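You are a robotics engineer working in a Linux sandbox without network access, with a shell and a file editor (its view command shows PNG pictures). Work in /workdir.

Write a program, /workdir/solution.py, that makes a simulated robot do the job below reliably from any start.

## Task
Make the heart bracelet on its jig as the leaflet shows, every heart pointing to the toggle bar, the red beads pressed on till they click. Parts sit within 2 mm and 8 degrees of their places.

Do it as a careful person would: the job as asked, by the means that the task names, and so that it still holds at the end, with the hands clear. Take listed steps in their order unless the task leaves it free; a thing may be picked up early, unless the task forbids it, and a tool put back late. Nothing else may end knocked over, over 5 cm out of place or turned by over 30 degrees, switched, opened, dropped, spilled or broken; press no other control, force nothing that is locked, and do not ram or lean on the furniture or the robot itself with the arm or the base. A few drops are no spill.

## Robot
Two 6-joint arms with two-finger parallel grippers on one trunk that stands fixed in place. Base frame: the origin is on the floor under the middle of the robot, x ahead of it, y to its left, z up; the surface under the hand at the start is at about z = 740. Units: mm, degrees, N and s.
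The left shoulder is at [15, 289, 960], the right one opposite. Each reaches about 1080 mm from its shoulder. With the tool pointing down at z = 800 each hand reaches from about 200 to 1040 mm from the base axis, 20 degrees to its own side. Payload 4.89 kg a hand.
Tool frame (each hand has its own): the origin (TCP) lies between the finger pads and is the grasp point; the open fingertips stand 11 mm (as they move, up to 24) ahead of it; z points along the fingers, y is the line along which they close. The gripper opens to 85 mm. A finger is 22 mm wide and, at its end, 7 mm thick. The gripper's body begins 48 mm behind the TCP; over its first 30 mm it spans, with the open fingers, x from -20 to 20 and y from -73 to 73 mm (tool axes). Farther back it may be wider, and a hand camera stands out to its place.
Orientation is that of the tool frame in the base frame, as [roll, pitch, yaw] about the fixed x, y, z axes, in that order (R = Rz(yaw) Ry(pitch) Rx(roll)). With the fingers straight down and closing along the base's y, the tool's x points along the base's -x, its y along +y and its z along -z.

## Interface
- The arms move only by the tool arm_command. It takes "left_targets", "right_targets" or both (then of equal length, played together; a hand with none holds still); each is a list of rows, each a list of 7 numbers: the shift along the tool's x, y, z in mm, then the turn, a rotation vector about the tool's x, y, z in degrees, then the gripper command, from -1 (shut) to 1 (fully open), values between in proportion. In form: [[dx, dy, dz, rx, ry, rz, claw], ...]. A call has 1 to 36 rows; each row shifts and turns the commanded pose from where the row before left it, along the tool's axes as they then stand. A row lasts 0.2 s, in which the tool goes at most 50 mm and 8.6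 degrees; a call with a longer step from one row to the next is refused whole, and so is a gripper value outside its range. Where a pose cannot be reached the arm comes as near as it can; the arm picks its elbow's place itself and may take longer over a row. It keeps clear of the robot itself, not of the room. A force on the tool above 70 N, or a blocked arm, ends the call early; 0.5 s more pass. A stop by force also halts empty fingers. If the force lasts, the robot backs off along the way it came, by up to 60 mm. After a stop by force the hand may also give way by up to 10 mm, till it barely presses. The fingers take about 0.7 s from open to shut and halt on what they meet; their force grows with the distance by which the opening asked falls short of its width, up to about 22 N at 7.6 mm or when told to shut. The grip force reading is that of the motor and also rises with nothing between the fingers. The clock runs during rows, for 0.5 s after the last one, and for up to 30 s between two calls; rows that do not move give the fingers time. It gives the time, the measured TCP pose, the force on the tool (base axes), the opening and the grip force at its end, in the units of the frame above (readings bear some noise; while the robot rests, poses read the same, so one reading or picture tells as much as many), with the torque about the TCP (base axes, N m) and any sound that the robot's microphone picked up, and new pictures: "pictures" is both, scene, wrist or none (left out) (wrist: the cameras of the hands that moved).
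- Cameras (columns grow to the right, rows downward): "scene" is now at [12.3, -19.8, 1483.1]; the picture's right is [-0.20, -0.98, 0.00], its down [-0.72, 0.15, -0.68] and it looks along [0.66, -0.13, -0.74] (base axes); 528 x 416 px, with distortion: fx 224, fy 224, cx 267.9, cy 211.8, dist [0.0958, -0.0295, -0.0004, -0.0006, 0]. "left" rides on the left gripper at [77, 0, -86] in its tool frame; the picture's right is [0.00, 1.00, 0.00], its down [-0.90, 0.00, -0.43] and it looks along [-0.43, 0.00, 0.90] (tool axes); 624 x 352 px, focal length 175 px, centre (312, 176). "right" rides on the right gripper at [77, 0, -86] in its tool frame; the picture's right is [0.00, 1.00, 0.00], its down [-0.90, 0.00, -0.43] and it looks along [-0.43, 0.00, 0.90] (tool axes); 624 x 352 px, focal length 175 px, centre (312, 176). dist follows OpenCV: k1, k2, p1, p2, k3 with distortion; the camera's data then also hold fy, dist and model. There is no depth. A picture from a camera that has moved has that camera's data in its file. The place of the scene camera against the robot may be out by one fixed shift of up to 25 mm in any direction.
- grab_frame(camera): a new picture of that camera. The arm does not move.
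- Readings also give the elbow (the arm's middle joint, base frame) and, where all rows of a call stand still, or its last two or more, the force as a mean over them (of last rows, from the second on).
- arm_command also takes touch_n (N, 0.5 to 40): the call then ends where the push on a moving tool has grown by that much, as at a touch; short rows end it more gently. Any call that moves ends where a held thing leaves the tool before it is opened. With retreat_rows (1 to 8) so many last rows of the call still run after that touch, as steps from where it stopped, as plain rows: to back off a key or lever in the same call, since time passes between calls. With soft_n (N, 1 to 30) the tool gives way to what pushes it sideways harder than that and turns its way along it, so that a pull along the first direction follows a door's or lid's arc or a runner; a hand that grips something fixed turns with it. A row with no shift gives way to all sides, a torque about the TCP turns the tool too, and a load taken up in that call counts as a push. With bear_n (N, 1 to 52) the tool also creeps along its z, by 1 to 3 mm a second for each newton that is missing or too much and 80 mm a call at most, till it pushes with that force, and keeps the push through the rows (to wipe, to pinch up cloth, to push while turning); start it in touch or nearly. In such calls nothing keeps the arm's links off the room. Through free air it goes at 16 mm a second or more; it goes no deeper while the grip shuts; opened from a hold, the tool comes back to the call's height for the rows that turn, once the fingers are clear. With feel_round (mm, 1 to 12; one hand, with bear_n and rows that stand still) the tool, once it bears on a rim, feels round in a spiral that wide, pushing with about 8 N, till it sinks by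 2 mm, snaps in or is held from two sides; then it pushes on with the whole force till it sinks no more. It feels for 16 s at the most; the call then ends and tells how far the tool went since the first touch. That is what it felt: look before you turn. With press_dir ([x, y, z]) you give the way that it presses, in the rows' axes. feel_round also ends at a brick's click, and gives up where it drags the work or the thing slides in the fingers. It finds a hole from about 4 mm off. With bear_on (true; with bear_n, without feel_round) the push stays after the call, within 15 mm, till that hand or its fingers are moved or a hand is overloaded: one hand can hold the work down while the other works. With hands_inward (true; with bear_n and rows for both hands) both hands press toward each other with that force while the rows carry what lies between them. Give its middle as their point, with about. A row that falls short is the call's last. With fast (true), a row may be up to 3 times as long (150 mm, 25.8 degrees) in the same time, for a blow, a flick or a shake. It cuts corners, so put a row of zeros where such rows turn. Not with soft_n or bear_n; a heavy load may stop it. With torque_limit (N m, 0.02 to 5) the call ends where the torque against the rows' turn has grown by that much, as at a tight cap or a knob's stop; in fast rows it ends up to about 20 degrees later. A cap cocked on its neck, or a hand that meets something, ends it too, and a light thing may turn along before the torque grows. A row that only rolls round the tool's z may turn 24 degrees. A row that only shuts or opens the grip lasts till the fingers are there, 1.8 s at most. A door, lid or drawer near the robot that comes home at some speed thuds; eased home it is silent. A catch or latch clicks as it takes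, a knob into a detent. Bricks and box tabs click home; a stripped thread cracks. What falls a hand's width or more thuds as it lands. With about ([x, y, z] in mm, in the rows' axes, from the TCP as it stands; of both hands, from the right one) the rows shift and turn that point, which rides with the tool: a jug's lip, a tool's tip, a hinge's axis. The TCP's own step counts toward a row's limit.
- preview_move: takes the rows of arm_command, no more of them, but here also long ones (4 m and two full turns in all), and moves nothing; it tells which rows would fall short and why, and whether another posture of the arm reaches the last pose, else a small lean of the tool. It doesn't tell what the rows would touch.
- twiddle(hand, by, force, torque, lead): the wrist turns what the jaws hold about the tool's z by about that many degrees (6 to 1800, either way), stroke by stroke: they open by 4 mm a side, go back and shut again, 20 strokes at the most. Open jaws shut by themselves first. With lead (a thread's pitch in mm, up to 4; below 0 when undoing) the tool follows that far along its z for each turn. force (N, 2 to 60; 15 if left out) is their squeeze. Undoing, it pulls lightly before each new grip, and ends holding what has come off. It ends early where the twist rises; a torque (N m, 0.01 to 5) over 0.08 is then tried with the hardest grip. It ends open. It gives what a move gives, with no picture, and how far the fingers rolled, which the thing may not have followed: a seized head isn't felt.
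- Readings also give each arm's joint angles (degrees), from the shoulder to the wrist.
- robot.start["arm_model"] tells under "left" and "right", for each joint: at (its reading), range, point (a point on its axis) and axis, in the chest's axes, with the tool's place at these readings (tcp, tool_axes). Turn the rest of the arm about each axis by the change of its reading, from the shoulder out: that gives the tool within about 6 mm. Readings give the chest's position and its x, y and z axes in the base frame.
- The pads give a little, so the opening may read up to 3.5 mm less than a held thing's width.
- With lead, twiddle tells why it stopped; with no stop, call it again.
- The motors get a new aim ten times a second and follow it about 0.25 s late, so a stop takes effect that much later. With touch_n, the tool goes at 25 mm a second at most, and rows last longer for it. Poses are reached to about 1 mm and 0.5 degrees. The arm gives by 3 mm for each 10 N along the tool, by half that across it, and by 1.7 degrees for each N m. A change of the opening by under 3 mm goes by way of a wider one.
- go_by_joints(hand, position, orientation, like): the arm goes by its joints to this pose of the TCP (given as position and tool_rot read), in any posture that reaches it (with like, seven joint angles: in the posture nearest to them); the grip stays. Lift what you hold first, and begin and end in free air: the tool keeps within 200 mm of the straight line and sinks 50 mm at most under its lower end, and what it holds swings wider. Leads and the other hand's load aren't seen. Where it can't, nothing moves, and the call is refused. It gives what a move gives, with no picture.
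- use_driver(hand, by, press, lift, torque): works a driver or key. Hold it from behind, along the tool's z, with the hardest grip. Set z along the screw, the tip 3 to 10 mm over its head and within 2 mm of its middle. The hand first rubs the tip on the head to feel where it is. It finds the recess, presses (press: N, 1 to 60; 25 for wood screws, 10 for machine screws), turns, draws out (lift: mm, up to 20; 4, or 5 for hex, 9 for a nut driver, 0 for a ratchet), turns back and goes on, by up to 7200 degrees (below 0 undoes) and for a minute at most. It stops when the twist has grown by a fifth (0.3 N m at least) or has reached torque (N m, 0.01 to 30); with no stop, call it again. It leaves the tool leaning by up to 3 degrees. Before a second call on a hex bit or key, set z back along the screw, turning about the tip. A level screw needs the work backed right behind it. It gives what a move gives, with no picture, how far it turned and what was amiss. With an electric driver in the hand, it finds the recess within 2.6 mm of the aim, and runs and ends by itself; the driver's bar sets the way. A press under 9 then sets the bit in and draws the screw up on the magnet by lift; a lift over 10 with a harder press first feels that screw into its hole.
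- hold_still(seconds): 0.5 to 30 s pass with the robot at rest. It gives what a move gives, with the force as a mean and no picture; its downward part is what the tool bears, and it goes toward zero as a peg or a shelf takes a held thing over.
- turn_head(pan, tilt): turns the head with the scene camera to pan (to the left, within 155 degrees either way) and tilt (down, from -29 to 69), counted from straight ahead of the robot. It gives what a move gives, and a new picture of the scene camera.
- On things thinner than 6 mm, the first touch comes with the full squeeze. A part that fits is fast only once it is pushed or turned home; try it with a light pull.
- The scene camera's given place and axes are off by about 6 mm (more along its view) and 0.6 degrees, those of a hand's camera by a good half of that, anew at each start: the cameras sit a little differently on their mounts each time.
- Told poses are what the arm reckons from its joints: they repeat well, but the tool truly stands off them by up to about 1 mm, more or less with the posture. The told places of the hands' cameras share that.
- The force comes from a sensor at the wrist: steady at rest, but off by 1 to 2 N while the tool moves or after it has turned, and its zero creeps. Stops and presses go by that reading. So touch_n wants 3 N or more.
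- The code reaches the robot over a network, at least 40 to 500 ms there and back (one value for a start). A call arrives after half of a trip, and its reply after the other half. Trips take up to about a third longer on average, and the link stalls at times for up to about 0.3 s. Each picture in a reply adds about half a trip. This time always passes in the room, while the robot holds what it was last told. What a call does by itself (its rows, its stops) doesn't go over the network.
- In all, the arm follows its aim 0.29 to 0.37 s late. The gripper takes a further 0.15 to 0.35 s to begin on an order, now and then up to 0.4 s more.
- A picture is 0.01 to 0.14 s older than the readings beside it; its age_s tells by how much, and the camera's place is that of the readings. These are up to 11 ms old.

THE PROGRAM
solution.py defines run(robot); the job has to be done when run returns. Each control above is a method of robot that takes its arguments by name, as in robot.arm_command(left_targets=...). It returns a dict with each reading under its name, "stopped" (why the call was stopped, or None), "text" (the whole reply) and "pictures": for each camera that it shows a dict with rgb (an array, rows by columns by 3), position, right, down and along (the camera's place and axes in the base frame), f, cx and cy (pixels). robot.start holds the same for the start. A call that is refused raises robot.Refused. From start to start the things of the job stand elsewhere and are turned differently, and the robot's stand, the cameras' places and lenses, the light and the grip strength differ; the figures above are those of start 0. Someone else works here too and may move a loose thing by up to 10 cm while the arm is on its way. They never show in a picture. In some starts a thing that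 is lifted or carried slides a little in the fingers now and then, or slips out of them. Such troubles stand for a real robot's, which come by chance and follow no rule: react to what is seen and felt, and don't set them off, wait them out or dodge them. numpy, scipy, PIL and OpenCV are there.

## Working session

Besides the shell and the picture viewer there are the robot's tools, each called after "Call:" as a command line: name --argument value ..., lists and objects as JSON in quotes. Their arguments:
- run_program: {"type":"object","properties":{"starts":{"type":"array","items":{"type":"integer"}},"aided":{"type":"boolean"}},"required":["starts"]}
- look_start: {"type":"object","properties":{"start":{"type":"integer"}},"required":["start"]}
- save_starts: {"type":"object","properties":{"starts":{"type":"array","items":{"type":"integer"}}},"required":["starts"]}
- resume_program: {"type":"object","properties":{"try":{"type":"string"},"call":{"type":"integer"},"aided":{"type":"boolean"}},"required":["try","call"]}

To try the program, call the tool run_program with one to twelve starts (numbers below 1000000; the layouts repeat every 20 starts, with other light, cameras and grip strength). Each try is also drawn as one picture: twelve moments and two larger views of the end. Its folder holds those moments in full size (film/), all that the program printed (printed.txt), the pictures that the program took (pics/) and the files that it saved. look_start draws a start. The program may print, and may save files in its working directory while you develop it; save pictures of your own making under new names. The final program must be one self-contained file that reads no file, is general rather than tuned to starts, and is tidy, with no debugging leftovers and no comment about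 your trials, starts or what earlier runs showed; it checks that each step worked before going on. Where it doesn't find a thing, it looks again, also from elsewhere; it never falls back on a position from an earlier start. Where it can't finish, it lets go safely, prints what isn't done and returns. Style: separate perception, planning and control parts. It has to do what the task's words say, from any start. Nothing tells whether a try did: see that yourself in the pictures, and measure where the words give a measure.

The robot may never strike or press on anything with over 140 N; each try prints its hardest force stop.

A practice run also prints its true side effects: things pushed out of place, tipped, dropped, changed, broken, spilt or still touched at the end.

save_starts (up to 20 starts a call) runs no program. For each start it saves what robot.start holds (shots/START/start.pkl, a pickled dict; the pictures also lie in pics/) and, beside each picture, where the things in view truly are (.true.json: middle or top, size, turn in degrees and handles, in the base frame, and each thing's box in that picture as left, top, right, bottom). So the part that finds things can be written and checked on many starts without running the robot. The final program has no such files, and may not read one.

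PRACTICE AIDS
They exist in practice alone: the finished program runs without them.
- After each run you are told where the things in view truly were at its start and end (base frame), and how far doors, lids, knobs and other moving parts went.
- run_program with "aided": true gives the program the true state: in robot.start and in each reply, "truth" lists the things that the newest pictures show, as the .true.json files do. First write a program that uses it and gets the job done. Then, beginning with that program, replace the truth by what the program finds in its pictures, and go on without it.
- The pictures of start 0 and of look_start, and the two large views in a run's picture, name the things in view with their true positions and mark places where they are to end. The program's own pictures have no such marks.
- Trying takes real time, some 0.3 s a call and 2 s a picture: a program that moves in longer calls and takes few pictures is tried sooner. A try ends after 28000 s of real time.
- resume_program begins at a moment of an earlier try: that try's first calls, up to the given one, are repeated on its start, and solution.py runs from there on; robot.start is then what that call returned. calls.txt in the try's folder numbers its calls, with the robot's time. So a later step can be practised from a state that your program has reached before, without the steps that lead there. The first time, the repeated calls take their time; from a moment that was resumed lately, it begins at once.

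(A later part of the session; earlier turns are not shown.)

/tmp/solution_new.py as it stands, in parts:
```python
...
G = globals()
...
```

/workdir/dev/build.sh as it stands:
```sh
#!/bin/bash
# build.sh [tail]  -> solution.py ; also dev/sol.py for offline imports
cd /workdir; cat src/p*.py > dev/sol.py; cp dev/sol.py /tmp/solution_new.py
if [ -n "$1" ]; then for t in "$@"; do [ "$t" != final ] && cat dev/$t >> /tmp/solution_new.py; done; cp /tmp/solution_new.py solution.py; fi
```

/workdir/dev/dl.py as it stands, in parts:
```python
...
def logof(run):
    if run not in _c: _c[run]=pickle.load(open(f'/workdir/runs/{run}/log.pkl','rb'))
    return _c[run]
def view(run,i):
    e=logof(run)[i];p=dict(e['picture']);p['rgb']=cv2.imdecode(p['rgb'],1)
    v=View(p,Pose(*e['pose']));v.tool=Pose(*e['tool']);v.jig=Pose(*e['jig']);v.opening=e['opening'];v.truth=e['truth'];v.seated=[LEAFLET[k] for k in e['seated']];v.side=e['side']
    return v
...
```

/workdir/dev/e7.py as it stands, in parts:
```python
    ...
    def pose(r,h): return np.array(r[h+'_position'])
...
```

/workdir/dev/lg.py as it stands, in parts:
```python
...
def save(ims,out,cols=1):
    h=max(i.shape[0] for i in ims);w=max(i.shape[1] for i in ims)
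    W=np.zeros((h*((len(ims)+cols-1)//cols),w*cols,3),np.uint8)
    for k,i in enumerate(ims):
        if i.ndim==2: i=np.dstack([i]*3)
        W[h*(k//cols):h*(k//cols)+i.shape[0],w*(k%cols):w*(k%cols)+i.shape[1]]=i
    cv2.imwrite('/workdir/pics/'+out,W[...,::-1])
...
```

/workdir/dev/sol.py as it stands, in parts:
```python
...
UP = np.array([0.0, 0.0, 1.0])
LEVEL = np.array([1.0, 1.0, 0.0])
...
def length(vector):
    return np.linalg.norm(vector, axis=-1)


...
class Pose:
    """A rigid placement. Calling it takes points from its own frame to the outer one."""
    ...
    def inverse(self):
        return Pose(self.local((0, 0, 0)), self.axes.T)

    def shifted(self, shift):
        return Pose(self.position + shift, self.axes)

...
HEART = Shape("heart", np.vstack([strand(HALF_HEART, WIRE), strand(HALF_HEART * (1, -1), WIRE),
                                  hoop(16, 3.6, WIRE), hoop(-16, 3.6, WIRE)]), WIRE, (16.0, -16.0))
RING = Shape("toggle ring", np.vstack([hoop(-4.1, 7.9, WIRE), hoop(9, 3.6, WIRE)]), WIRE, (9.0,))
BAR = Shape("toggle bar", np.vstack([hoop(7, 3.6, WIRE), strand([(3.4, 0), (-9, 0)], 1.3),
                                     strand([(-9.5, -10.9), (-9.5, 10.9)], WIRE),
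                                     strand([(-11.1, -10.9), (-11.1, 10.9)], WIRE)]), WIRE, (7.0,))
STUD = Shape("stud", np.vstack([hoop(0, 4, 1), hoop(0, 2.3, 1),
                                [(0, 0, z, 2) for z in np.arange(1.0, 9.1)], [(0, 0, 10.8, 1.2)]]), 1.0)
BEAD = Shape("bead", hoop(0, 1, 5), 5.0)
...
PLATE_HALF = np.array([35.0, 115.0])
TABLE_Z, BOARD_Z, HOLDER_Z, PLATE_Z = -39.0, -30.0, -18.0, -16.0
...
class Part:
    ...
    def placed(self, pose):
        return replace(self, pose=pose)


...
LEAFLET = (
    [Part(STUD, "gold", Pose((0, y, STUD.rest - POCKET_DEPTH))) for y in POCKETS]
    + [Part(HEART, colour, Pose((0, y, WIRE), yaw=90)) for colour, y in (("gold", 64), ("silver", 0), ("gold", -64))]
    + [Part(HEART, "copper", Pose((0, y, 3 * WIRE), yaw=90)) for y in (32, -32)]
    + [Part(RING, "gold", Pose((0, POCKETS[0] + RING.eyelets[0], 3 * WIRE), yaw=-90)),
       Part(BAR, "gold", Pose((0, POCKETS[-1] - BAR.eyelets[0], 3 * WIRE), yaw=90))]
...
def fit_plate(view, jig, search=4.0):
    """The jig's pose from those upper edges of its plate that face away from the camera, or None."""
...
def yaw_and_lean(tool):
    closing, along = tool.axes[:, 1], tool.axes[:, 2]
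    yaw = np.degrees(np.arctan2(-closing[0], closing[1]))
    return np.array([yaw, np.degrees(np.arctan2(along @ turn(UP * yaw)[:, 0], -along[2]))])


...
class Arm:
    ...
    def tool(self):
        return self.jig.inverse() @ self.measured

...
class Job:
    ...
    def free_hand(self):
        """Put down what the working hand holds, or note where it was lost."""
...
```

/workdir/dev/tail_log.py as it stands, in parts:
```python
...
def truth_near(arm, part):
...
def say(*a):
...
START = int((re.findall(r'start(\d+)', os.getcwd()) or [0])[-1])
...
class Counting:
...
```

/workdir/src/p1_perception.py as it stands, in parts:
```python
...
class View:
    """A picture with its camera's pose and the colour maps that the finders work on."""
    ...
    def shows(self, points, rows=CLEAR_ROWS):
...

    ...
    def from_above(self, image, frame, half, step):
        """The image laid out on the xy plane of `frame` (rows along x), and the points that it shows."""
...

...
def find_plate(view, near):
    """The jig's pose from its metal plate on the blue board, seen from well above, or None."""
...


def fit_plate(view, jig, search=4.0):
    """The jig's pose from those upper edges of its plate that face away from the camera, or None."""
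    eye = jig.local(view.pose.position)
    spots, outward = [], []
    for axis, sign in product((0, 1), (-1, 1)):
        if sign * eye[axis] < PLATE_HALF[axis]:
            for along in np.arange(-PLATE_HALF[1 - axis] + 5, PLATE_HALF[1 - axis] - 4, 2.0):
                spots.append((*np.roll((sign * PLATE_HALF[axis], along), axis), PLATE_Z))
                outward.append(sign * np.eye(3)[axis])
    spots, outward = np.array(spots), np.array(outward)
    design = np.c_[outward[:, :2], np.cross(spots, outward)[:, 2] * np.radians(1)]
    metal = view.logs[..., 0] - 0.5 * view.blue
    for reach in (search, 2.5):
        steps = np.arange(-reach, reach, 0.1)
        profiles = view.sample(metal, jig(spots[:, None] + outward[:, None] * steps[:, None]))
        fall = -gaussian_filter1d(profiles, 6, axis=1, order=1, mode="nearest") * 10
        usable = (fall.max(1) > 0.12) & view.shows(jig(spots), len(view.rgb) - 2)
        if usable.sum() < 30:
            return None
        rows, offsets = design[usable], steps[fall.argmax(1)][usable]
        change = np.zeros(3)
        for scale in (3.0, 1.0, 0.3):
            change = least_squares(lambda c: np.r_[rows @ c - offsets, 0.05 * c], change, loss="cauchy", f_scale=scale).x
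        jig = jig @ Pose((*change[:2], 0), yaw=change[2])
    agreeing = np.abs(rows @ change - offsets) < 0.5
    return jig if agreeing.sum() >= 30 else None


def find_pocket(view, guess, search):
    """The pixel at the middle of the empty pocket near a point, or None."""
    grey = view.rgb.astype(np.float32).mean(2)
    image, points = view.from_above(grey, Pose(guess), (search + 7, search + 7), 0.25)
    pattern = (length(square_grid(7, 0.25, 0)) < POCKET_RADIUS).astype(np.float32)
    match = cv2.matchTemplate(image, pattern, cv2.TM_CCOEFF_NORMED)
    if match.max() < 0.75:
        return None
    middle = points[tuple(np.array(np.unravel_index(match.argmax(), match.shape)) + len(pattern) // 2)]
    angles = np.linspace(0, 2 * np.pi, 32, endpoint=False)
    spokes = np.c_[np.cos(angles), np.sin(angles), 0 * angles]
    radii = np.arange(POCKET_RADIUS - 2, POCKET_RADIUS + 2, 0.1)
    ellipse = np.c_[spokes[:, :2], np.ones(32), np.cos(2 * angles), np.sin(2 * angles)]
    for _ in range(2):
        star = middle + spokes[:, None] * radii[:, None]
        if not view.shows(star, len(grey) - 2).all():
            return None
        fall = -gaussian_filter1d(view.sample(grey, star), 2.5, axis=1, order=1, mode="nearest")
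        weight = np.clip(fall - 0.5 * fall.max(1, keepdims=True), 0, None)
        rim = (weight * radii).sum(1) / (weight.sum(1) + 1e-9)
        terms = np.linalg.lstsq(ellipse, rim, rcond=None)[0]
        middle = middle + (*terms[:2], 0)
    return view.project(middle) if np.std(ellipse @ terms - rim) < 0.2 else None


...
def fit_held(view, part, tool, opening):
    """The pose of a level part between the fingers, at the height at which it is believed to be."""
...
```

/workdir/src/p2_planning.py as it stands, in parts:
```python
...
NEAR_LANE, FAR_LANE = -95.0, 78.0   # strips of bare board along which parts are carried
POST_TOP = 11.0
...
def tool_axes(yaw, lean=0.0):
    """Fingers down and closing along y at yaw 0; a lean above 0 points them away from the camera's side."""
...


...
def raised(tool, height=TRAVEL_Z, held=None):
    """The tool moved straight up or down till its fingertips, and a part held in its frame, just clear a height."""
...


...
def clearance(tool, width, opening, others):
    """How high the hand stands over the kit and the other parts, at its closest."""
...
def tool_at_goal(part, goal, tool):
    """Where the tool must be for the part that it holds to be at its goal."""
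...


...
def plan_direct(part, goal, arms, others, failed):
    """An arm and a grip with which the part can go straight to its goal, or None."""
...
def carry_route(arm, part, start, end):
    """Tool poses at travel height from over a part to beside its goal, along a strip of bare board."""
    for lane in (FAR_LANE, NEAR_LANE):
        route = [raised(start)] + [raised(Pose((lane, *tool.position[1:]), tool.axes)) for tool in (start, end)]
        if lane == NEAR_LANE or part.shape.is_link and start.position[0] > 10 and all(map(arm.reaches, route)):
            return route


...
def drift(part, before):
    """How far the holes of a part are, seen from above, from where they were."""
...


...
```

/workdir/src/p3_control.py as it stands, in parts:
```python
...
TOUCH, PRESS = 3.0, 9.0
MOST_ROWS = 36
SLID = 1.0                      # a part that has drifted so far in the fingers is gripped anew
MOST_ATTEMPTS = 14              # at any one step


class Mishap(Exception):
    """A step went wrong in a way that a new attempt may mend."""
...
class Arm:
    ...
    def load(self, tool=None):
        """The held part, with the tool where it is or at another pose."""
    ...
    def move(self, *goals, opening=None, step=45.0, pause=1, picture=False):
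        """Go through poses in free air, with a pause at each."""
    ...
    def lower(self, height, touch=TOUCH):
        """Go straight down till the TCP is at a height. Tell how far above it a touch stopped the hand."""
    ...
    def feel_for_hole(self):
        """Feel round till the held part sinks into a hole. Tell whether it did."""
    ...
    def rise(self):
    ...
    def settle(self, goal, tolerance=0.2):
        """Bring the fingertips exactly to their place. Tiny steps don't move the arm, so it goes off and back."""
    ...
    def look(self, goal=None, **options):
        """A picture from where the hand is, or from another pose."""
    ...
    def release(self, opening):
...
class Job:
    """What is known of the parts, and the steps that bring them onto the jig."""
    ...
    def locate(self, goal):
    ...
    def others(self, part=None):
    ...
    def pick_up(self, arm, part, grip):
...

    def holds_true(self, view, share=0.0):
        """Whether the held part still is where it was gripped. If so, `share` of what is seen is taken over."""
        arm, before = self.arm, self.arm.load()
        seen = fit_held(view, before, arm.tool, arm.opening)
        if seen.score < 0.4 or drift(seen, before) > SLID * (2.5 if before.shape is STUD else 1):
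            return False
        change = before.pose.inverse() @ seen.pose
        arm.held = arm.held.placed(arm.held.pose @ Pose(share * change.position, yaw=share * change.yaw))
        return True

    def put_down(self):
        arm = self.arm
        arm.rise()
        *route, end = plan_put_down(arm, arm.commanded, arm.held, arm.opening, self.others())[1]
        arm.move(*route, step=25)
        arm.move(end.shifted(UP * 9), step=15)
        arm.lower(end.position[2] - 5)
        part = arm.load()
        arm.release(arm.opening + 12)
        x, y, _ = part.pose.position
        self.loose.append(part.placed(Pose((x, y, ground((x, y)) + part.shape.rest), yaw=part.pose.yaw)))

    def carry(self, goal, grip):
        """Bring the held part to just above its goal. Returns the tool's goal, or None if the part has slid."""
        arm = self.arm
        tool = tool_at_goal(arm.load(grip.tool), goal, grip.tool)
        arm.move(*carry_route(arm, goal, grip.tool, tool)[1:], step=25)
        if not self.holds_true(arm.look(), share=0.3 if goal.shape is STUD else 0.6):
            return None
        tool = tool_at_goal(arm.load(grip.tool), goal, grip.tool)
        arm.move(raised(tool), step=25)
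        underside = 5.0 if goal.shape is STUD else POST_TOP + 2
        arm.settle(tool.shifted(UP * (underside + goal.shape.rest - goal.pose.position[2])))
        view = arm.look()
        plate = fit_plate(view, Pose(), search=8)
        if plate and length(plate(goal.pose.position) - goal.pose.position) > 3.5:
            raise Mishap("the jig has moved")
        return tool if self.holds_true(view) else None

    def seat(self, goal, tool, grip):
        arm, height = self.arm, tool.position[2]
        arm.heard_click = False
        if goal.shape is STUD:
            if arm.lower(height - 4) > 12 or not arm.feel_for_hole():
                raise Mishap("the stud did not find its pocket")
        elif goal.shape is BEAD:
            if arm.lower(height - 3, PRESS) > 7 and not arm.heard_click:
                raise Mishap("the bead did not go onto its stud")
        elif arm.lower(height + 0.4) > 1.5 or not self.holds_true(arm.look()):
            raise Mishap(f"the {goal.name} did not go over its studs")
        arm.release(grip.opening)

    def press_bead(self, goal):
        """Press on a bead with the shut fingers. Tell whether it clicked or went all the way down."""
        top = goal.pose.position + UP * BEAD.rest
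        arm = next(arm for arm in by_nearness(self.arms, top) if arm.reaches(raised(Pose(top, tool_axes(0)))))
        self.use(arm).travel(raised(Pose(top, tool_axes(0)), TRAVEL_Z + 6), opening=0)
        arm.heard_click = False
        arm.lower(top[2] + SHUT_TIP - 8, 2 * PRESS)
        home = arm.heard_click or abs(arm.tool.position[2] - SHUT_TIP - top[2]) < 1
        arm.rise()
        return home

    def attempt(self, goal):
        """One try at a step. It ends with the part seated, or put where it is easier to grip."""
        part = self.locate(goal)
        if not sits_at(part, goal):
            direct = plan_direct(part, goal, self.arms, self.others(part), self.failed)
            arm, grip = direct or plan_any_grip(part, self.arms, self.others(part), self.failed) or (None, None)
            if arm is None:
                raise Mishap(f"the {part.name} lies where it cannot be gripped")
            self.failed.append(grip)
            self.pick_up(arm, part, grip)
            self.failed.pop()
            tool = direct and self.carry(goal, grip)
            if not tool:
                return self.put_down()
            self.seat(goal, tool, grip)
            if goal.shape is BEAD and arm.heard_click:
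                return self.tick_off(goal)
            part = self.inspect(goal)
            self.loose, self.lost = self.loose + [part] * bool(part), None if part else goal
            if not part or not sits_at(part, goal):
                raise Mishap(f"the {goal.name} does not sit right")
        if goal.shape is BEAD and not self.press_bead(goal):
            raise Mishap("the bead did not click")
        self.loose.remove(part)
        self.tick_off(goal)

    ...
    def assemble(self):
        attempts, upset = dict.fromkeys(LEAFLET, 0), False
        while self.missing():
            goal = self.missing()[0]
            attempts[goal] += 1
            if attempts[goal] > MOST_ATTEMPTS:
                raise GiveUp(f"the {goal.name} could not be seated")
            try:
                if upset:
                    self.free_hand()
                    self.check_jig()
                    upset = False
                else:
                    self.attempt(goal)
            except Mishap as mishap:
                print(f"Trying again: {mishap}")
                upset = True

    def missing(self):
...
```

```bash
cd /workdir; for r in 014_start0 014_start3 014_start900001 014_start900010 019_start0 019_start23 019_start30 019_start21; do echo "== $r"; grep -a -B1 -A1 ' feel ' runs/$r/printed.txt | grep -av '^--' | sed -e 's/.*lower to.*xy \(\[[^]]*\]\).*/touch \1/; s/.* feel \([TF]\)[a-z]* \(\[[^]]*\]\).*/feel \1 \2/; s/.*-> \[gold stud \([^ ]*\) yaw [^ ]* tilt \([0-9]*\).*/seen \1 \2/' | sed 's/  */ /g' | paste - - - ; done
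cat > dev/j1.py <<'EOF'
from dl import *
ims=[]
for run in ('019_start0','019_start23','019_start30','019_start21'):
    for i in range(len(logof(run))):
        v=view(run,i)
        if abs(v.tool.position[0])<25 and abs(v.tool.position[1])<110 and 25<v.tool.position[2]<43 and v.opening<40:
            p=fit_plate(v,Pose(),search=8)
            if p is None: print(run,i,v.tool.position.round(),yaw_and_lean(v.tool).round(),None)
            elif length(p.position)+abs(p.yaw)>1.5:
                print(run,i,v.tool.position.round(),yaw_and_lean(v.tool).round(),p.position,round(p.yaw,2));ims.append(v.rgb)
lg.save(ims[:4],'c.png',2)
EOF
dev/build.sh; cd dev; python3 j1.py
```

```text
== 014_start0
touch [ 0. 79.91 -1.5 ]	feel T [ 0.55 80.34 -1.61]	seen 0.3,80.1,-1.0 0
== 014_start3
touch [-0.24 79.96 -1.21]	feel T [-0.84 79.37 -1.03]	seen -0.4,79.8,-1.0 0
touch [ 0.33 48.05 0.16]	feel T [-0.52 48.51 -1.25]	seen -0.3,48.2,-1.0 0
touch [-0.04 16.27 0.56]	feel T [-1.19 15.22 -1.17]	seen -0.2,15.6,-1.0 0
touch [ -0.39 -16.24 0.67]	feel T [ -0.84 -16.34 -0.68]	seen -0.0,-16.1,-1.0 0
touch [ -0.25 -47.99 -1.01]	feel T [ 0.15 -47.69 -0.98]	seen 0.1,-47.7,-1.0 0
touch [ -0.03 -80.16 -1.01]	feel T [ -0.23 -80.79 -1.18]	seen -0.2,-80.1,-1.0 0
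== 014_start900001
touch [ 0.09 80.01 0.6 ]	feel T [ 1.84 80.58 -1.42]	seen 0.1,80.0,-1.0 0
touch [-0.06 48.09 1.2 ]	feel T [-1.2 47.42 -1.21]	seen -0.3,47.9,-1.0 0
touch [-0.1 16. 0.11]	feel T [-0.45 15.55 -1.42]	seen -0.4,15.9,-1.0 0
touch [ 0.18 -16.04 0.92]	feel T [ -1.08 -15.65 -1.23]	seen -0.3,-15.9,-1.0 0
touch [ 0.11 -47.79 -2.06]	feel T [ -0.14 -48.5 -1.87]	seen -0.1,-48.4,-1.0 0
touch [ -0.06 -80.07 -1.6 ]	feel T [ 0.08 -80.38 -1.8 ]	seen -0.0,-80.1,-1.0 0
== 014_start900010
touch [ 0.2 79.83 -1.66]	feel F [ 1.39 80.64 -2.2 ]	Trying again: the stud did not find its pocket
touch [ 0.29 79.99 -1.58]	feel T [-0.47 79.49 -1.51]	seen -0.3,79.5,-1.0 0
touch [ 0.17 48. -1.58]	feel T [ 0.89 48.41 -2.05]	seen -0.4,48.0,-1.0 0
touch [ 0.06 16.01 -0.61]	feel T [-0.69 15.45 -1.02]	seen -0.4,15.6,-1.0 0
touch [ 0.04 -15.94 -0.91]	feel T [ -0.56 -16.45 -0.95]	seen -0.5,-16.2,-1.0 0
touch [ -0.15 -47.85 -0.09]	feel T [ 0.55 -48.25 -1.25]	seen -0.2,-47.9,-1.0 0
touch [ -0.04 -79.98 -0.7 ]	feel T [ -0.24 -80.4 -0.74]	seen 0.0,-80.3,-1.0 0
== 019_start0
touch [-0.14 80.15 -0.46]	feel T [-0.75 79.49 -0.78]	seen -0.2,79.7,-1.0 0
touch [ 0.06 48.25 -1.05]	feel T [-0.75 47.44 -0.99]	seen -0.1,47.6,-1.0 0
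touch [-0.25 16.23 -1.26]	feel T [-0.45 15.48 -1.08]	seen -0.1,15.6,-1.0 0
touch [ 0. -15.88 0.89]	feel T [ -0.45 -16.49 -0.75]	seen -0.2,-16.1,-1.0 0
touch [ 0.05 -48.06 0.7 ]	feel T [ -1.75 -48.56 -0.42]	seen 0.1,-48.4,-1.0 0
touch [ -0.38 -79.92 -0.97]	feel T [ -0.93 -80.27 -0.71]	seen -0.2,-80.5,-1.0 0
== 019_start23
touch [-0.19 80.16 -0.75]	feel T [-0.74 79.31 -0.48]	seen -0.4,79.8,-1.0 0
touch [ 0.01 48.16 0.45]	feel T [-0.7 47.41 -0.89]	seen -0.4,47.7,-1.0 0
touch [ 0.49 16.05 0.25]	feel T [-0.66 15.29 -1.38]	seen -0.3,15.9,-1.0 0
touch [ -0.23 -15.93 -0.94]	feel T [ -0.28 -16.48 -0.99]	seen -0.3,-16.2,-1.0 0
touch [ -0.21 -48.07 -0.94]	feel T [ -0.31 -47.72 -0.94]	seen -0.3,-47.8,-1.0 0
touch [ -0.08 -80.14 -1.24]	feel T [ -0.49 -80.49 -0.88]	seen -0.5,-80.1,-1.0 0
== 019_start30
touch [ 0.14 80.04 0.98]	feel T [-0.15 79.99 -1.14]	seen -0.2,80.2,-1.0 0
touch [ 0.04 47.81 0.27]	feel T [-0.66 48.25 -1.15]	seen -0.6,48.2,-1.0 0
touch [ 0.05 15.74 -1.13]	feel F [-0.55 15.65 0.37]	Trying again: the stud did not find its pocket
touch [-0.05 15.94 -1.6 ]	feel T [-0.4 15.98 -2.05]	seen -0.4,16.1,-1.0 0
touch [ -0.14 -15.87 -1.23]	feel T [ 0.26 -15.57 -1.21]	seen -0.4,-15.8,-1.0 0
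touch [ 0.11 -47.8 -0.83]	feel T [ -0.29 -48.55 -0.67]	seen -0.6,-48.0,-1.0 0
touch [ -0.51 -79.53 -1.22]	feel T [ 0.24 -80.39 -0.1 ]	seen -1.9,-80.6,0.1 18
touch [ -0.2 -79.83 -1.5 ]	feel T [ 0.05 -79.52 -1.39]	seen 0.0,-80.1,-1.0 0
== 019_start21
touch [-0.05 80.33 -1.22]	feel T [-0.66 79.63 -1.26]	seen -0.5,79.9,-1.0 0
touch [ 0.01 47.85 -0.65]	feel T [-0.79 47.61 -0.49]	seen -0.4,48.1,-1.0 0
touch [ 0.07 15.92 -0.92]	feel T [-0.89 16.37 -0.85]	seen -0.3,16.0,-1.0 0
touch [ 0.09 -15.8 0.89]	feel T [ -0.82 -16.09 -0.76]	seen -0.3,-16.0,-1.0 0
touch [ -0.09 -47.89 -0.64]	feel T [ -0.4 -47.42 -0.54]	seen -0.3,-47.9,-1.0 0
touch [ 0.04 -79.83 0.8 ]	feel T [ -0.71 -80.18 -0.71]	seen -0.1,-80.3,-1.0 0
019_start0 69 [  0. -58.  33.] [90.  0.] [ 0.45 -5.22  0.  ] 0.26
019_start0 102 [ 0. 93. 35.] [-91.   0.] [ 1.54 -0.01  0.  ] 0.61
019_start23 95 [ 1. 93. 34.] [-92.  -0.] [2.46 7.67 0.  ] 1.25
019_start23 104 [ 0. 94. 31.] [-91.  15.] [0.67 1.88 0.  ] 0.82
019_start23 108 [ 0. 93. 35.] [-91.   0.] [2.24 4.46 0.  ] 1.46
019_start23 127 [ 0. 93. 34.] [-92.   0.] [1.86 6.03 0.  ] 1.27
019_start23 133 [ 0. 93. 35.] [-92.   0.] [1.12 1.25 0.  ] 0.61
019_start23 151 [ 3. 48. 38.] [-0. -0.] [-1.37 -0.77  0.  ] 0.07
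019_start30 85 [ -0. -58.  35.] [90.  0.] [ 0.21 -1.67  0.  ] 0.15
019_start30 92 [ 0. 39. 34.] [90.  0.] [ 0.65 -1.48  0.  ] 0.06
019_start30 106 [ 0. 93. 35.] [-91.   1.] [3.24 0.   0.  ] 1.94
019_start21 67 [-0.  6. 33.] [90.  0.] [ 0.59 -1.29  0.  ] 0.18
019_start21 74 [ -0. -57.  33.] [90.  0.] [ 0.5  -4.27  0.  ] 0.09
019_start21 101 [ 0. 92. 34.] [-91.   0.] [-2.25  0.    0.  ] -1.41
019_start21 127 [  3. -16.  38.] [-0.  0.] [-1.62  0.76  0.  ] -0.07
019_start21 135 [  3. -80.  38.] [-0.  0.] [-1.33  0.21  0.  ] -0.3
```

View /workdir/pics/c.png

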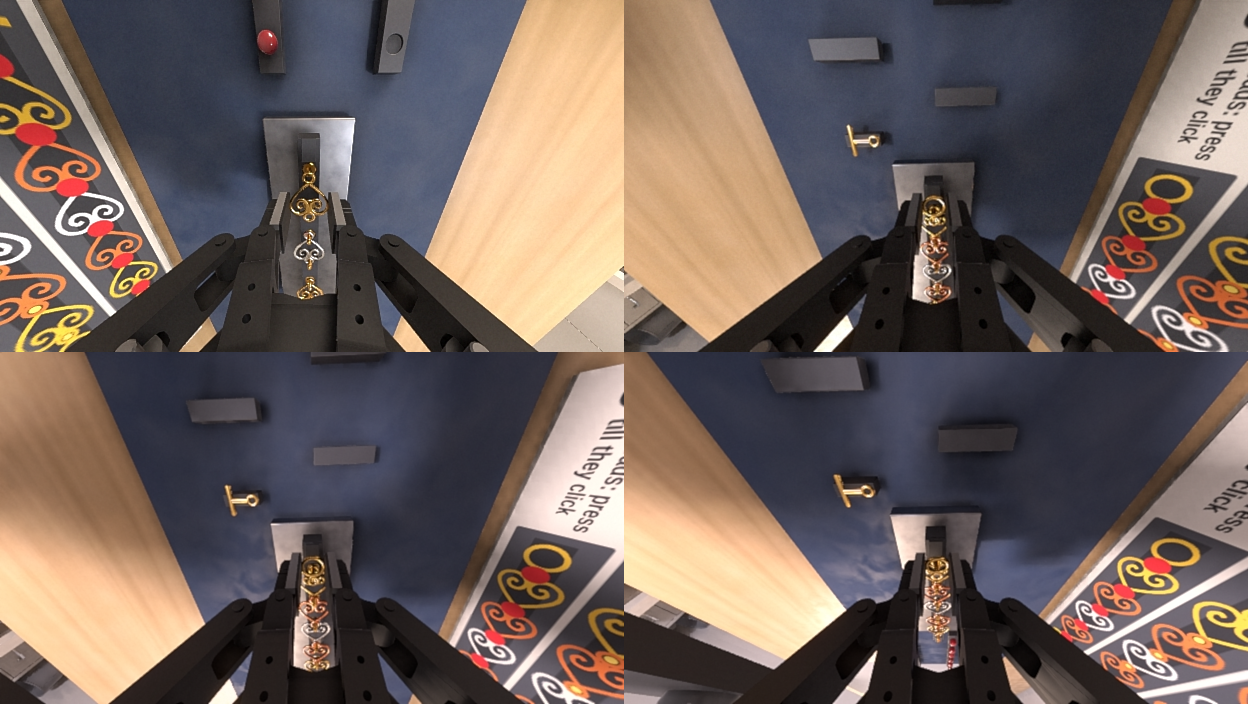

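```bash
cd /workdir; python3 - <<'EOF'
p=open('src/p1_perception.py').read()
p=p.replace("usable = (fall.max(1) > 0.12) & view.shows(jig(spots), len(view.rgb) - 2)","usable = (fall.max(1) > 0.12) & view.shows(jig(spots))")
open('src/p1_perception.py','w').write(p)
EOF
dev/build.sh; cat > dev/j1.py <<'EOF'
from dl import *
for run in ('019_start0','019_start23','019_start30','019_start21','014_start900010','014_start3'):
    n=m=0;E=[]
    for i in range(len(logof(run))):
        v=view(run,i)
        if abs(v.tool.position[0])<25 and abs(v.tool.position[1])<110 and 25<v.tool.position[2]<43 and v.opening<40:
            p=fit_plate(v,Pose(),search=8);n+=1
            if p is None: m+=1
            else:
                e=length(p(v.tool.position)-v.tool.position)
                if e>1.5: print(run,i,v.tool.position.round(),yaw_and_lean(v.tool).round(),p.position,round(p.yaw,2),round(e,1))
        elif v.pose.position[2]>210:
            p=find_plate(v,Pose());E.append(p and np.r_[p.position[:2],p.yaw].round(1).tolist())
    print(run,n,'none',m,E[:7])
EOF
cd dev; python3 j1.py; grep -a find_plate ../runs/019_start{0,23}/printed.txt | cut -c1-130 | head -12
```

```text
019_start0 20 none 15 [[-21.9, -12.1, -0.2], [-2.1, -1.8, -0.2], [-0.1, -0.7, 0.2]]
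019_start23 24 none 19 [[-7.4, -0.6, 0.4], [-2.9, -2.1, -0.0], [-0.4, 0.0, -0.1], [-0.1, -0.0, 0.0], [-0.3, 0.1, 0.1], [-0.1, 0.2, 0.1]]
019_start30 21 none 16 [[-17.8, 0.9, -0.1], [-0.3, 1.5, 0.5], [-0.9, -0.4, 0.0], [-1.0, -0.4, -0.1]]
019_start21 20 none 16 [[-12.7, -19.1, 0.3], [0.9, -1.4, 0.1], [-0.1, -0.3, -0.1], [-0.1, 0.5, 0.1]]
014_start900010 8 none 7 [[2.9, -6.4, 0.4], [2.1, 1.1, -0.1], [-0.1, 0.8, -0.2], [-0.5, 0.2, -0.1], [0.1, 0.5, -0.1], [0.1, 0.6, -0.0], [-1.1, 0.5, 0.1]]
014_start3 7 none 6 [[-13.2, -2.5, 0.2], [0.7, 1.9, -0.4], [-0.3, -0.8, 0.1], [-0.4, 0.3, 0.1], [-0.1, 0.5, -0.0], [0.0, 0.1, -0.1], [-0.1, 0.1, 0.0]]
../runs/019_start0/printed.txt:t=5 c=2 l v0 find_plate (array([-21.9 , -12.09,   0.  ]), np.float64(-0.17))
../runs/019_start0/printed.txt:t=48 c=20 r v8 find_plate (array([-2.08, -1.81,  0.  ]), np.float64(-0.16))
../runs/019_start0/printed.txt:t=446 c=230 r v70 find_plate (array([-0.1 , -0.71,  0.  ]), np.float64(0.2))
../runs/019_start23/printed.txt:t=6 c=2 l v0 find_plate (array([-7.44, -0.61,  0.  ]), np.float64(0.42))
../runs/019_start23/printed.txt:t=54 c=20 r v8 find_plate (array([-2.93, -2.11,  0.  ]), np.float64(-0.04))
../runs/019_start23/printed.txt:t=187 c=84 r v30 find_plate (array([-0.44,  0.01,  0.  ]), np.float64(-0.11))
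../runs/019_start23/printed.txt:t=648 c=317 l v96 find_plate (array([-0.07, -0.04,  0.  ]), np.float64(0.01))
../runs/019_start23/printed.txt:t=773 c=378 l v109 find_plate (array([-0.31,  0.14,  0.  ]), np.float64(0.12))
../runs/019_start23/printed.txt:t=964 c=469 l v128 find_plate (array([-0.12,  0.24,  0.  ]), np.float64(0.1))
```

```bash
cd /workdir; python3 - <<'EOF'
p=open('src/p1_perception.py').read()
p=p.replace('''def find_pocket(''','''def plate_is_gone(view):
    """Whether the blue board shows where the jig's plate is believed to be."""
    image, points = view.from_above(view.blue, Pose(UP * PLATE_Z), PLATE_HALF - 3, 2)
    blue = image[view.shows(points)] > 0.7
    return blue.sum() > max(60, 0.25 * len(blue))


def find_pocket(''')
open('src/p1_perception.py','w').write(p)
EOF
dev/build.sh; cat > dev/j1.py <<'EOF'
from dl import *
for run in ('019_start0','019_start23','019_start30','019_start21','014_start900010','014_start3','014_start900001'):
    F=[];G=[]
    for i in range(len(logof(run))):
        v=view(run,i)
        if abs(v.tool.position[0])<25 and abs(v.tool.position[1])<110 and 25<v.tool.position[2]<43 and v.opening<40:
            image, points = v.from_above(v.blue, Pose(UP * PLATE_Z), PLATE_HALF - 3, 2);b=image[v.shows(points)]>0.7
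            F.append(f'{b.sum()}/{len(b)}')
            G.append([plate_is_gone(View(v.picture,v.pose.shifted(s))) for s in ((25,0,0),(-25,0,0),(0,60,0),(0,-60,0),(50,50,0),(-50,-50,0))])
    print(run,' '.join(F),np.mean(G,0))
EOF
cd dev; python3 j1.py
```

```text
019_start0 0/2052 0/2034 0/2001 0/2028 0/1966 0/2034 0/1951 0/1914 0/858 0/1980 0/1914 0/1386 0/269 0/231 0/2034 0/2034 0/2034 0/1969 0/1963 0/2003 [1.   0.4  0.6  0.05 0.95 0.3 ]
019_start23 0/2034 0/2034 0/1971 0/2034 0/2034 0/2034 0/1918 0/1813 0/759 0/1934 0/1287 0/154 0/297 0/173 0/319 0/165 0/174 0/95 0/2034 0/1921 0/1967 0/1921 0/1921 0/1921 [0.71 0.46 0.42 0.29 0.75 0.42]
019_start30 0/1808 0/1808 0/1808 0/1787 0/1831 0/1873 0/1844 0/1821 0/1947 0/1848 0/796 0/1947 0/1320 0/231 0/165 0/2807 0/2370 0/1784 0/1808 0/1801 0/1808 [0.95 0.29 0.48 0.19 0.95 0.24]
019_start21 0/1723 0/1763 0/1808 0/1695 0/1695 0/1808 0/1937 0/1914 0/858 0/858 0/1947 0/1386 0/290 0/198 0/1695 0/1695 0/1695 0/1695 0/1695 0/1695 [1.   0.4  0.7  0.55 0.95 0.25]
014_start900010 0/1623 0/1588 0/1609 0/1810 0/1921 0/1651 0/1899 0/1963 [1.   0.12 0.75 0.62 1.   0.12]
014_start3 0/1820 0/1867 0/1824 0/1848 0/1808 0/1812 0/1980 [1.   0.14 0.86 0.43 1.   0.14]
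014_start900001 0/1356 0/1532 0/2147 0/1585 0/1549 0/1595 0/2046 0/1947 [1.   0.25 0.62 0.62 1.   0.25]
```

```bash
cd /workdir; python3 - <<'EOF'
p=open('src/p1_perception.py').read()
p=p.replace("return blue.sum() > max(60, 0.25 * len(blue))","return blue.sum() > max(40, 0.1 * len(blue))")
open('src/p1_perception.py','w').write(p)

p=open('src/p3_control.py').read()
p=p.replace('''SLID = 1.0                      # a part that has drifted so far in the fingers is gripped anew
''','''MOST_DRIFT = 6.0                # a part that has slid farther in the fingers is gripped anew
''')
old=p[p.index('    def holds_true(self'):p.index('    def put_down(self)')]
p=p.replace(old,'''    def follow_held(self):
        """Look at the held part over bare board, and take note of how it has slid in the fingers."""
        arm, view = self.arm, self.arm.look()
        before = arm.load()
        seen = fit_held(view, before, arm.tool, arm.opening)
        if seen.score < 0.55 or drift(seen, before) > MOST_DRIFT:
            raise Mishap(f"the {before.name} has slid too far in the fingers")
        share = 1.0 if drift(seen, before) > 1.2 else 0.6 if before.shape.is_link else 0.3
        change = before.pose.inverse() @ seen.pose
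        arm.held = arm.held.placed(arm.held.pose @ Pose(share * change.position, yaw=share * change.yaw))

    def holds_true(self, view, slack):
        """Whether a picture shows the held part where it is believed to be."""
        arm = self.arm
        seen = fit_held(view, arm.load(), arm.tool, arm.opening)
        return seen.score > 0.35 and drift(seen, arm.load()) < slack

''')
old=p[p.index('    def carry(self'):p.index('    def press_bead(self')]
p=p.replace(old,'''    def carry(self, goal, grip):
        """Bring the held part to just above its goal. Returns the height of the TCP at which to let go."""
        arm = self.arm
        route = carry_route(arm, goal, grip.tool, tool_at_goal(arm.load(grip.tool), goal, grip.tool))
        for _ in range(2):
            arm.move(*route, step=25)
            self.follow_held()
            tool = tool_at_goal(arm.load(grip.tool), goal, grip.tool)
            arm.move(raised(tool), step=25)
            underside = 5.0 if goal.shape is STUD else POST_TOP + 2
            arm.settle(tool.shifted(UP * (underside + goal.shape.rest - goal.pose.position[2])))
            view = arm.look()
            if plate_is_gone(view):
                raise Mishap("the jig has moved")
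            if self.holds_true(view, slack=1.5):
                break
            route = [raised(tool), route[-1]]
        fall = max(0.4, 0.3 - clearance(tool, grip.width, grip.opening, self.others()))
        if fall > 4:
            raise Mishap(f"the fingers have no room at the place of the {goal.name}")
        return tool.position[2] + fall * goal.shape.is_link

    def seat(self, goal, height, grip):
        arm = self.arm
        arm.heard_click = False
        if goal.shape is STUD:
            above = arm.lower(height - 4) - 4
            if 0.5 < above < 8:
                sank = arm.feel_for_hole()
                above = arm.tool.position[2] - height - 0.7 * sank
            if above > 0.6:
                raise Mishap("the stud did not find its pocket")
        elif goal.shape is BEAD:
            if arm.lower(height - 3, PRESS) > 7 and not arm.heard_click:
                raise Mishap("the bead did not go onto its stud")
        elif arm.lower(height) > 1.5 or not self.holds_true(arm.look(), slack=2.5):
            raise Mishap(f"the {goal.name} did not go over its studs")
        arm.release(grip.opening)

''')
p=p.replace('''            tool = direct and self.carry(goal, grip)
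            if not tool:
                return self.put_down()
            self.seat(goal, tool, grip)
''','''            if not direct:
                return self.put_down()
            self.seat(goal, self.carry(goal, grip), grip)
''')
p=p.replace('''                else:
                    self.attempt(goal)
''','''                else:
                    self.attempt(goal)
                    upset = goal in self.seated and goal in CHECKPOINTS
''')
p=p.replace('''        while self.missing():
            goal = self.missing()[0]
            attempts[goal] += 1
''','''        while upset or self.missing():
            goal = (self.missing() or LEAFLET[-1:])[0]
            attempts[goal] += 1
''')
p=p.replace('''MOST_ATTEMPTS = 14              # at any one step
''','''MOST_ATTEMPTS = 20              # at any one step
CHECKPOINTS = (LEAFLET[-7], LEAFLET[-1])        # before the beads and at the end, all the work is looked over
''')
open('src/p3_control.py','w').write(p)
p=open('src/p2_planning.py').read()
p=p.replace('''    """Tool poses at travel height from over a part to beside its goal, along a strip of bare board."""
    for lane in (FAR_LANE, NEAR_LANE):
        route = [raised(start)] + [raised(Pose((lane, *tool.position[1:]), tool.axes)) for tool in (start, end)]''','''    """Tool poses at travel height from beside a part to beside its goal, along a strip of bare board."""
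    for lane in (FAR_LANE, NEAR_LANE):
        route = [raised(Pose((lane, *tool.position[1:]), tool.axes)) for tool in (start, end)]''')
open('src/p2_planning.py','w').write(p)
EOF
cat > dev/xj.py <<'EOF'


# ---- harness: a Job as it stood in a logged run (resume); needs tail_log.py before it ----
def nominal_kit():
    L=[Part(STUD,'gold',Pose((-55,-160-36*k,-19))) for k in range(6)]+[Part(HEART,c,Pose((x,y,-16.9))) for c,x,y in (('gold',25,285),('silver',25,165),('gold',-55,195),('copper',25,225),('copper',-55,255))]
    return L+[Part(RING,'gold',Pose((-55,315,-16.9))),Part(BAR,'gold',Pose((-53,135,-16.9)))]+[Part(BEAD,'red',Pose((25,-160-36*k,-13))) for k in range(6)]
class Resumed:
    def __init__(s, robot):
        s._r = robot; s.start = {**pickle.load(open('/workdir/shots/0/start.pkl', 'rb')), **{k: v for k, v in robot.start.items() if k != 'pictures'}}
    def __getattr__(s, n): return getattr(s._r, n)
def make_job(robot, run, index, seated):
    log = pickle.load(open(f'/workdir/runs/{run}/log.pkl', 'rb'))
    job = Job(Counting(Resumed(robot)))
    for arm in job.arms:
        e = [e for e in log[:index + 1] if e['side'] == arm.side][-1]
        arm.jig = Pose(*e['jig']); arm.mount = Pose(*e['tool']).inverse() @ Pose(*e['pose']); arm.claw = 2 * arm.opening / 85 - 1
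        arm.parked = arm.side != log[index]['side']
        if not arm.parked: job.arm = arm
    job.seated = list(LEAFLET[:seated]); job.loose = nominal_kit()[seated:]
    return job
def toss(job, goal, spot, yaw, lean, tips=None):
    """Pick the next part and let it fall at a spot, leaning."""
    part = job.locate(goal); arm, grip = plan_direct(part, goal, job.arms, job.others(part), [])
    job.pick_up(arm, part, grip)
    y0 = yaw_and_lean(grip.tool)[0]
    tool = Pose((0, 0, 0), tool_axes(y0 + yaw, lean)); tool = tool.shifted((np.array([*spot, 0]) - tool(arm.held.pose.position)) * LEVEL)
    arm.move(raised(tool, 25, arm.held)); 
    if tips is not None: arm.move(raised(tool, tips, arm.held))
    job.lost, arm.held = arm.load(), None
    arm.move(opening=arm.opening + 25, pause=3, picture=True); say('TOSSED', spot, yaw, lean, truth_near(arm, job.lost)); arm.rise()
def steps(job, count):
    """Go on with the job for so many steps."""
    want = LEAFLET[:len(job.seated) + count]
    job.missing = lambda: [g for g in want if g not in job.seated]
    try: job.assemble()
    except GiveUp as e: say('GAVE UP', e); return False
    return True
def _run(robot): script(robot._r)
EOF
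grep -a -m3 'spot\|examine' runs/019_start30/printed.txt | cut -c1-100; sed -n 30,40p runs/019_start30/calls.txt | cut -c1-150; grep -a 'examine .gold heart 2' runs/019_start*/printed.txt | cut -c1-100;  grep -a -m1 'examine .red bead' runs/019_start*/printed.txt | cut -c1-100; grep -a -m1 'examine .gold stud' runs/019_start*/printed.txt | cut -c1-100
```

```text
t=40 c=18 l v7 spot [-15. 235.] cpu 1.9 [sil eart 25,165,-17 0.88] [cop eart -55,255,-17 0.88] [gol 
t=83 c=36 r v15 spot [ -15. -235.] cpu 0.8 [red bead 24,-161,-13 0.91] [red bead 24,-269,-13 0.91] [
t=87 c=38 r v17 examine [gold stud -55.4,-161.5,-17.0 yaw 1.3 tilt 0 s0.92] -> [gold stud -55.3,-160
30 69.3 s arm_command
31 70.7 s arm_command
32 72.4 s arm_command
33 76.0 s arm_command
34 79.3 s arm_command
35 80.7 s arm_command
36 83.0 s arm_command
37 85.2 s arm_command
38 86.8 s arm_command
39 91.5 s arm_command
40 96.5 s arm_command
runs/019_start0/printed.txt:t=302 c=159 l v53 examine [gold heart 25.2,284.4,-16.9 yaw -0.1 tilt 0 s
runs/019_start0/printed.txt:t=458 c=234 l v73 examine [gold heart 24.5,164.5,-16.9 yaw 179.8 tilt 0 
runs/019_start21/printed.txt:t=374 c=171 l v58 examine [gold heart 24.5,284.5,-16.9 yaw 0.5 tilt 0 s
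runs/019_start21/printed.txt:t=523 c=250 l v78 examine [gold heart 25.0,164.5,-16.9 yaw 0.1 tilt 0 s
runs/019_start23/printed.txt:t=364 c=165 l v58 examine [gold heart 25.4,284.7,-16.9 yaw 0.1 tilt 0 s
runs/019_start30/printed.txt:t=525 c=246 l v69 examine [gold heart 24.9,284.8,-16.9 yaw 0.4 tilt 0 s
runs/019_start0/printed.txt:t=748 c=386 r v114 examine [red bead 24.1,-160.8,-13.0 yaw 1.5 tilt 0 s0
runs/019_start21/printed.txt:t=751 c=366 l v113 examine [red bead 24.3,-160.2,-13.0 yaw 1.5 tilt 0 s
runs/019_start23/printed.txt:t=1067 c=521 r v145 examine [red bead 24.7,-159.9,-13.0 yaw 0.2 tilt 0 
runs/019_start30/printed.txt:t=780 c=386 r v118 examine [red bead 23.9,-161.3,-13.0 yaw -0.3 tilt 0 
runs/019_start0/printed.txt:t=86 c=38 r v17 examine [gold stud -55.2,-161.2,-17.0 yaw -0.7 tilt 0 s0
runs/019_start21/printed.txt:t=96 c=38 r v17 examine [gold stud -55.0,-160.9,-17.0 yaw 4.9 tilt 0 s0
runs/019_start23/printed.txt:t=95 c=38 r v17 examine [gold stud -54.8,-160.6,-17.0 yaw -5.4 tilt 0 s
runs/019_start30/printed.txt:t=87 c=38 r v17 examine [gold stud -55.4,-161.5,-17.0 yaw 1.3 tilt 0 s0
```

```bash
cd /workdir; cat > dev/x2.py <<'EOF'
def script(robot):
    job = make_job(robot, f'019_start{START}', 15, 0)
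    for spot, yaw, lean, tips in (((-95, -200), 90, -70, -22), ((-100, -100), -130, -70, -22), ((-75, -180), -60, -70, -8), ((-24, 30), 130, -70, 3), ((-20, -60), -90, -70, 3), ((-48, 0), -90, -70, -8)):
        try: toss(job, job.missing()[0] if not job.seated else LEAFLET[len(job.seated)], spot, yaw, lean, tips)
        except Mishap as m: say('toss failed', m); job.free_hand()
        if not steps(job, 1): break
EOF
dev/build.sh tail_log.py xj.py x2.py; cat > dev/sh.sh <<'EOF'
#!/bin/bash
# sh.sh run [t0] [t1] : compact log between two robot times
grep -av '^\.\.\.' /workdir/runs/$1/printed.txt | grep -av "${X:-find_plate\|jig_error\|held drift\|plan_direct [lr]}" | sed -e 's/ cpu [0-9.]*//; s/ F \[.*\] click False//; s/ tilt 0//g; s/  */ /g; s/gold stud/stud/g; s/red bead/bead/g; s/ c=[0-9]*//' | awk -F'[= ]' -v a=${2:-0} -v b=${3:-99999} '/^t=/{t=$2} t>=a&&t<=b' | cut -c1-${W:-170}
EOF
```

```text
(no output)
```

Call:
resume_program --try "019_start21" --call 36 --aided true

```text
start 21: the program ran to its end; ended at 437 s after 170 calls; force stops 0; side effects: none; picture: runs/020_start21/film.png
truly, at the start (base frame, mm): gold heart link middle [665.0, 355.0, 762.0], turned -180.0 degrees; copper heart link middle [665.0, 295.0, 762.0], turned -180.0 degrees; silver heart link middle [665.0, 235.0, 762.0], turned -180.0 degrees; copper heart link middle [585.0, 325.0, 762.0], turned -180.0 degrees; gold heart link middle [585.0, 265.0, 762.0], turned -180.0 degrees; toggle bar middle [587.0, 205.0, 762.0], turned -180.0 degrees; toggle ring middle [585.0, 385.0, 762.0], turned 180.0 degrees; cap bead middle [665.0, -90.0, 766.0], turned -90.0 degrees; cap bead middle [665.0, -126.0, 766.0], turned -90.0 degrees; cap bead middle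 [665.0, -162.0, 766.0], turned -90.0 degrees; cap bead middle [665.0, -198.0, 766.0], turned -90.0 degrees; cap bead middle [665.0, -234.0, 766.0], turned -90.0 degrees; cap bead middle [665.0, -270.0, 766.0], turned -90.0 degrees; bracelet jig middle [640.0, 70.0, 765.0], turned -90.0 degrees; work board middle [650.0, 70.0, 750.0], turned -90.0 degrees; leaflet middle [920.0, 70.0, 873.0], turned -90.0 degrees
truly, at the end (base frame, mm): link stud middle [540.0, -33.0, 752.0], turned -46.0 degrees; link stud middle [640.0, 150.0, 783.0], turned -90.0 degrees; link stud middle [640.0, 118.0, 783.0], turned -177.0 degrees; link stud middle [640.0, 86.0, 783.0], turned -170.0 degrees; link stud middle [585.0, -234.0, 765.0], turned -90.0 degrees; link stud middle [585.0, -270.0, 765.0], turned -90.0 degrees; gold heart link middle [665.0, 355.0, 762.0], turned -180.0 degrees; copper heart link middle [665.0, 295.0, 762.0], turned -180.0 degrees; silver heart link middle [665.0, 235.0, 762.0], turned -180.0 degrees; copper heart link middle [585.0, 325.0, 762.0], turned -180.0 degrees; gold heart link middle [585.0, 265.0, 762.0], turned -180.0 degrees; toggle bar middle [587.0, 205.0, 762.0], turned -180.0 degrees; toggle ring middle [585.0, 385.0, 762.0], turned 180.0 degrees; cap bead middle [665.0, -90.0, 766.0], turned -90.0 degrees; cap bead middle [665.0, -126.0, 766.0], turned -90.0 degrees; cap bead middle [665.0, -162.0, 766.0], turned -90.0 degrees
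ef _run(robot): script(robot._r)
                     ~~~~~~^^^^^^^^^^
  File "solution.py", line 1562, in script
    try: toss(job, job.missing()[0] if not job.seated else LEAFLET[len(job.seated)], spot, yaw, lean, tips)
         ~~~~^^^^^^^^^^^^^^^^^^^^^^^^^^^^^^^^^^^^^^^^^^^^^^^^^^^^^^^^^^^^^^^^^^^^^^^^^^^^^^^^^^^^^^^^^^^^^^
  File "solution.py", line 1543, in toss
    part = job.locate(goal); arm, grip = plan_direct(part, goal, job.arms, job.others(part), [])
                             ^^^^^^^^^
TypeError: cannot unpack non-iterable NoneType object
...............................................................................................................................................................................................................................................................................................................................................................................................................................................................................................................................................................................................................................................................................................................................................................................................................................................................................................................................................................................................................................................................................................................................................................................................................................................................................................................................................................................................................................................................................................................................................................................................................................................................................................................................................................................................................................................................................................................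.............................................................
t=436 c=170 r v51 END cpu 10 seated 3
```

```bash
cd /workdir; X='find_plate\|jig_error\|held drift\|plan_direct\|lower to\|feel\|s1.00\] ->' dev/sh.sh 020_start21 | head -90
```

```text
t=113 r v1 toss failed the stud slipped out of the fingers
t=119 r v2 spot [ -91. -187.] [gol stud -56,-197,-17 0.91] [gol stud -56,-232,-17 0.90] [gol stud -55,-303,-17 0.90] [gol stud -56,-267,-17 0.89] [gol stud -95,-161,-29 0
t=124 r v4 examine [stud -95.4,-160.7,-29.0 yaw -5.8 s0.69] -> [stud -97.3,-163.2,-24.4 yaw -59.9 tilt 115 s0.82] truth [ -94.6 -159.8 -26.3] yaw -43.0 tilt 108
t=124 r v4 plan_any_grip right [ -90.25 -153.52 -6.32] [ 54. -55.] w10.0 o19.0 bite 3.8 ov 2.9 floor False
t=161 r v4 PUT DOWN [stud -94.9,-90.0,-29.0 yaw 42.9 s0.82]
t=167 r v6 examine [stud -94.9,-90.0,-29.0 yaw 42.9 s0.82] -> [stud -94.2,-91.6,-45.8 yaw -46.0 tilt 105 s0.35] truth [ -98.7 -100.9 -26.3] yaw -39.0 tilt 108
t=171 r v8 examine [stud -55.6,-196.5,-17.0 yaw 1.7 s0.91] -> [stud -55.0,-195.9,-19.0 yaw 1.2 s0.88] truth [ -54.5 -195.8 -14.4] yaw -90.0
t=211 r v14 examine [stud -55.7,-231.6,-17.0 yaw -4.2 s0.90] -> [stud -54.6,-231.9,-19.0 yaw -10.8 s0.87] truth [ -54.4 -231.8 -14.4] yaw -90.0
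t=233 r v14 toss failed stopped in row 3 (right hand): the arm was blocked (forearm on something outside); the commanded pose is now the measured one
t=244 r v14 PUT DOWN [stud -95.2,-89.7,-29.0 yaw -100.9 s0.87]
t=250 r v16 examine [stud -95.2,-89.7,-29.0 yaw -100.9 s0.87] -> [stud -94.4,-89.3,-29.0 yaw -98.7 s0.84] truth [-94.7 -88.8 -24.3] yaw -178.0
Trying again: the fingers met something on their way to the stud
t=267 r v20 examine [stud -94.4,-89.3,-29.0 yaw -98.7 s0.84] -> [stud -94.6,-89.3,-29.0 yaw -93.1 s0.84] truth [-94.7 -88.8 -24.3] yaw -178.0
Trying again: the fingers met something on their way to the stud
t=282 r v24 examine [stud -94.6,-89.3,-29.0 yaw -93.1 s0.84] -> [stud -94.5,-89.3,-29.0 yaw -92.3 s0.83] truth [-94.7 -88.8 -24.3] yaw -178.0
Trying again: the fingers met something on their way to the stud
t=298 r v28 examine [stud -94.5,-89.3,-29.0 yaw -92.3 s0.83] -> [stud -94.4,-89.2,-29.0 yaw -93.2 s0.83] truth [-94.7 -88.8 -24.3] yaw -178.0
Trying again: the fingers met something on their way to the stud
t=313 r v32 examine [stud -94.4,-89.2,-29.0 yaw -93.2 s0.83] -> [stud -94.4,-89.0,-29.0 yaw -98.7 s0.83] truth [-94.7 -88.8 -24.3] yaw -178.0
Trying again: the fingers met something on their way to the stud
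t=329 r v36 examine [stud -94.4,-89.0,-29.0 yaw -98.7 s0.83] -> [stud -94.5,-89.0,-29.0 yaw -91.2 s0.83] truth [-94.7 -88.8 -24.3] yaw -178.0
t=374 r v42 examine [stud -55.6,-267.5,-17.0 yaw -0.8 s0.89] -> [stud -54.7,-267.9,-19.0 yaw 0.9 s0.88] truth [ -54.3 -267.8 -14.5] yaw -90.0
t=391 r v42 TOSSED (-75, -180) -60 -70 truth [ -76.5 -177.8 -24.4] yaw -171.0
t=396 r v43 spot [ -76. -180.] [gol stud -55,-303,-17 0.90] [gol stud -77,-178,-29 0.87] [gol stud -98,-102,-29 0.64]
t=400 r v45 examine [stud -76.8,-178.0,-29.0 yaw 0.4 s0.87] -> [stud -76.9,-177.8,-29.0 yaw 3.8 s0.89] truth [ -76.5 -177.8 -24.4] yaw -171.0
t=436 r v51 examine [stud -98.3,-101.7,-29.0 yaw 0.2 s0.64] -> [stud -96.5,-100.1,-26.3 yaw -55.9 tilt 97 s0.83] truth [ -99.7 -102.9 -27.3] yaw -46.0 tilt 108
Traceback (most recent call last):
 File "solution.py", line 1517, in run
 try: _run(Counting(robot))
 ~~~~^^^^^^^^^^^^^^^^^
 File "solution.py", line 1558, in _run
 def _run(robot): script(robot._r)
 ~~~~~~^^^^^^^^^^
 File "solution.py", line 1562, in script
 try: toss(job, job.missing()[0] if not job.seated else LEAFLET[len(job.seated)], spot, yaw, lean, tips)
 ~~~~^^^^^^^^^^^^^^^^^^^^^^^^^^^^^^^^^^^^^^^^^^^^^^^^^^^^^^^^^^^^^^^^^^^^^^^^^^^^^^^^^^^^^^^^^^^^^^
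 File "solution.py", line 1543, in toss
TypeError: cannot unpack non-iterable NoneType object
t=436 r v51 END seated 3
```

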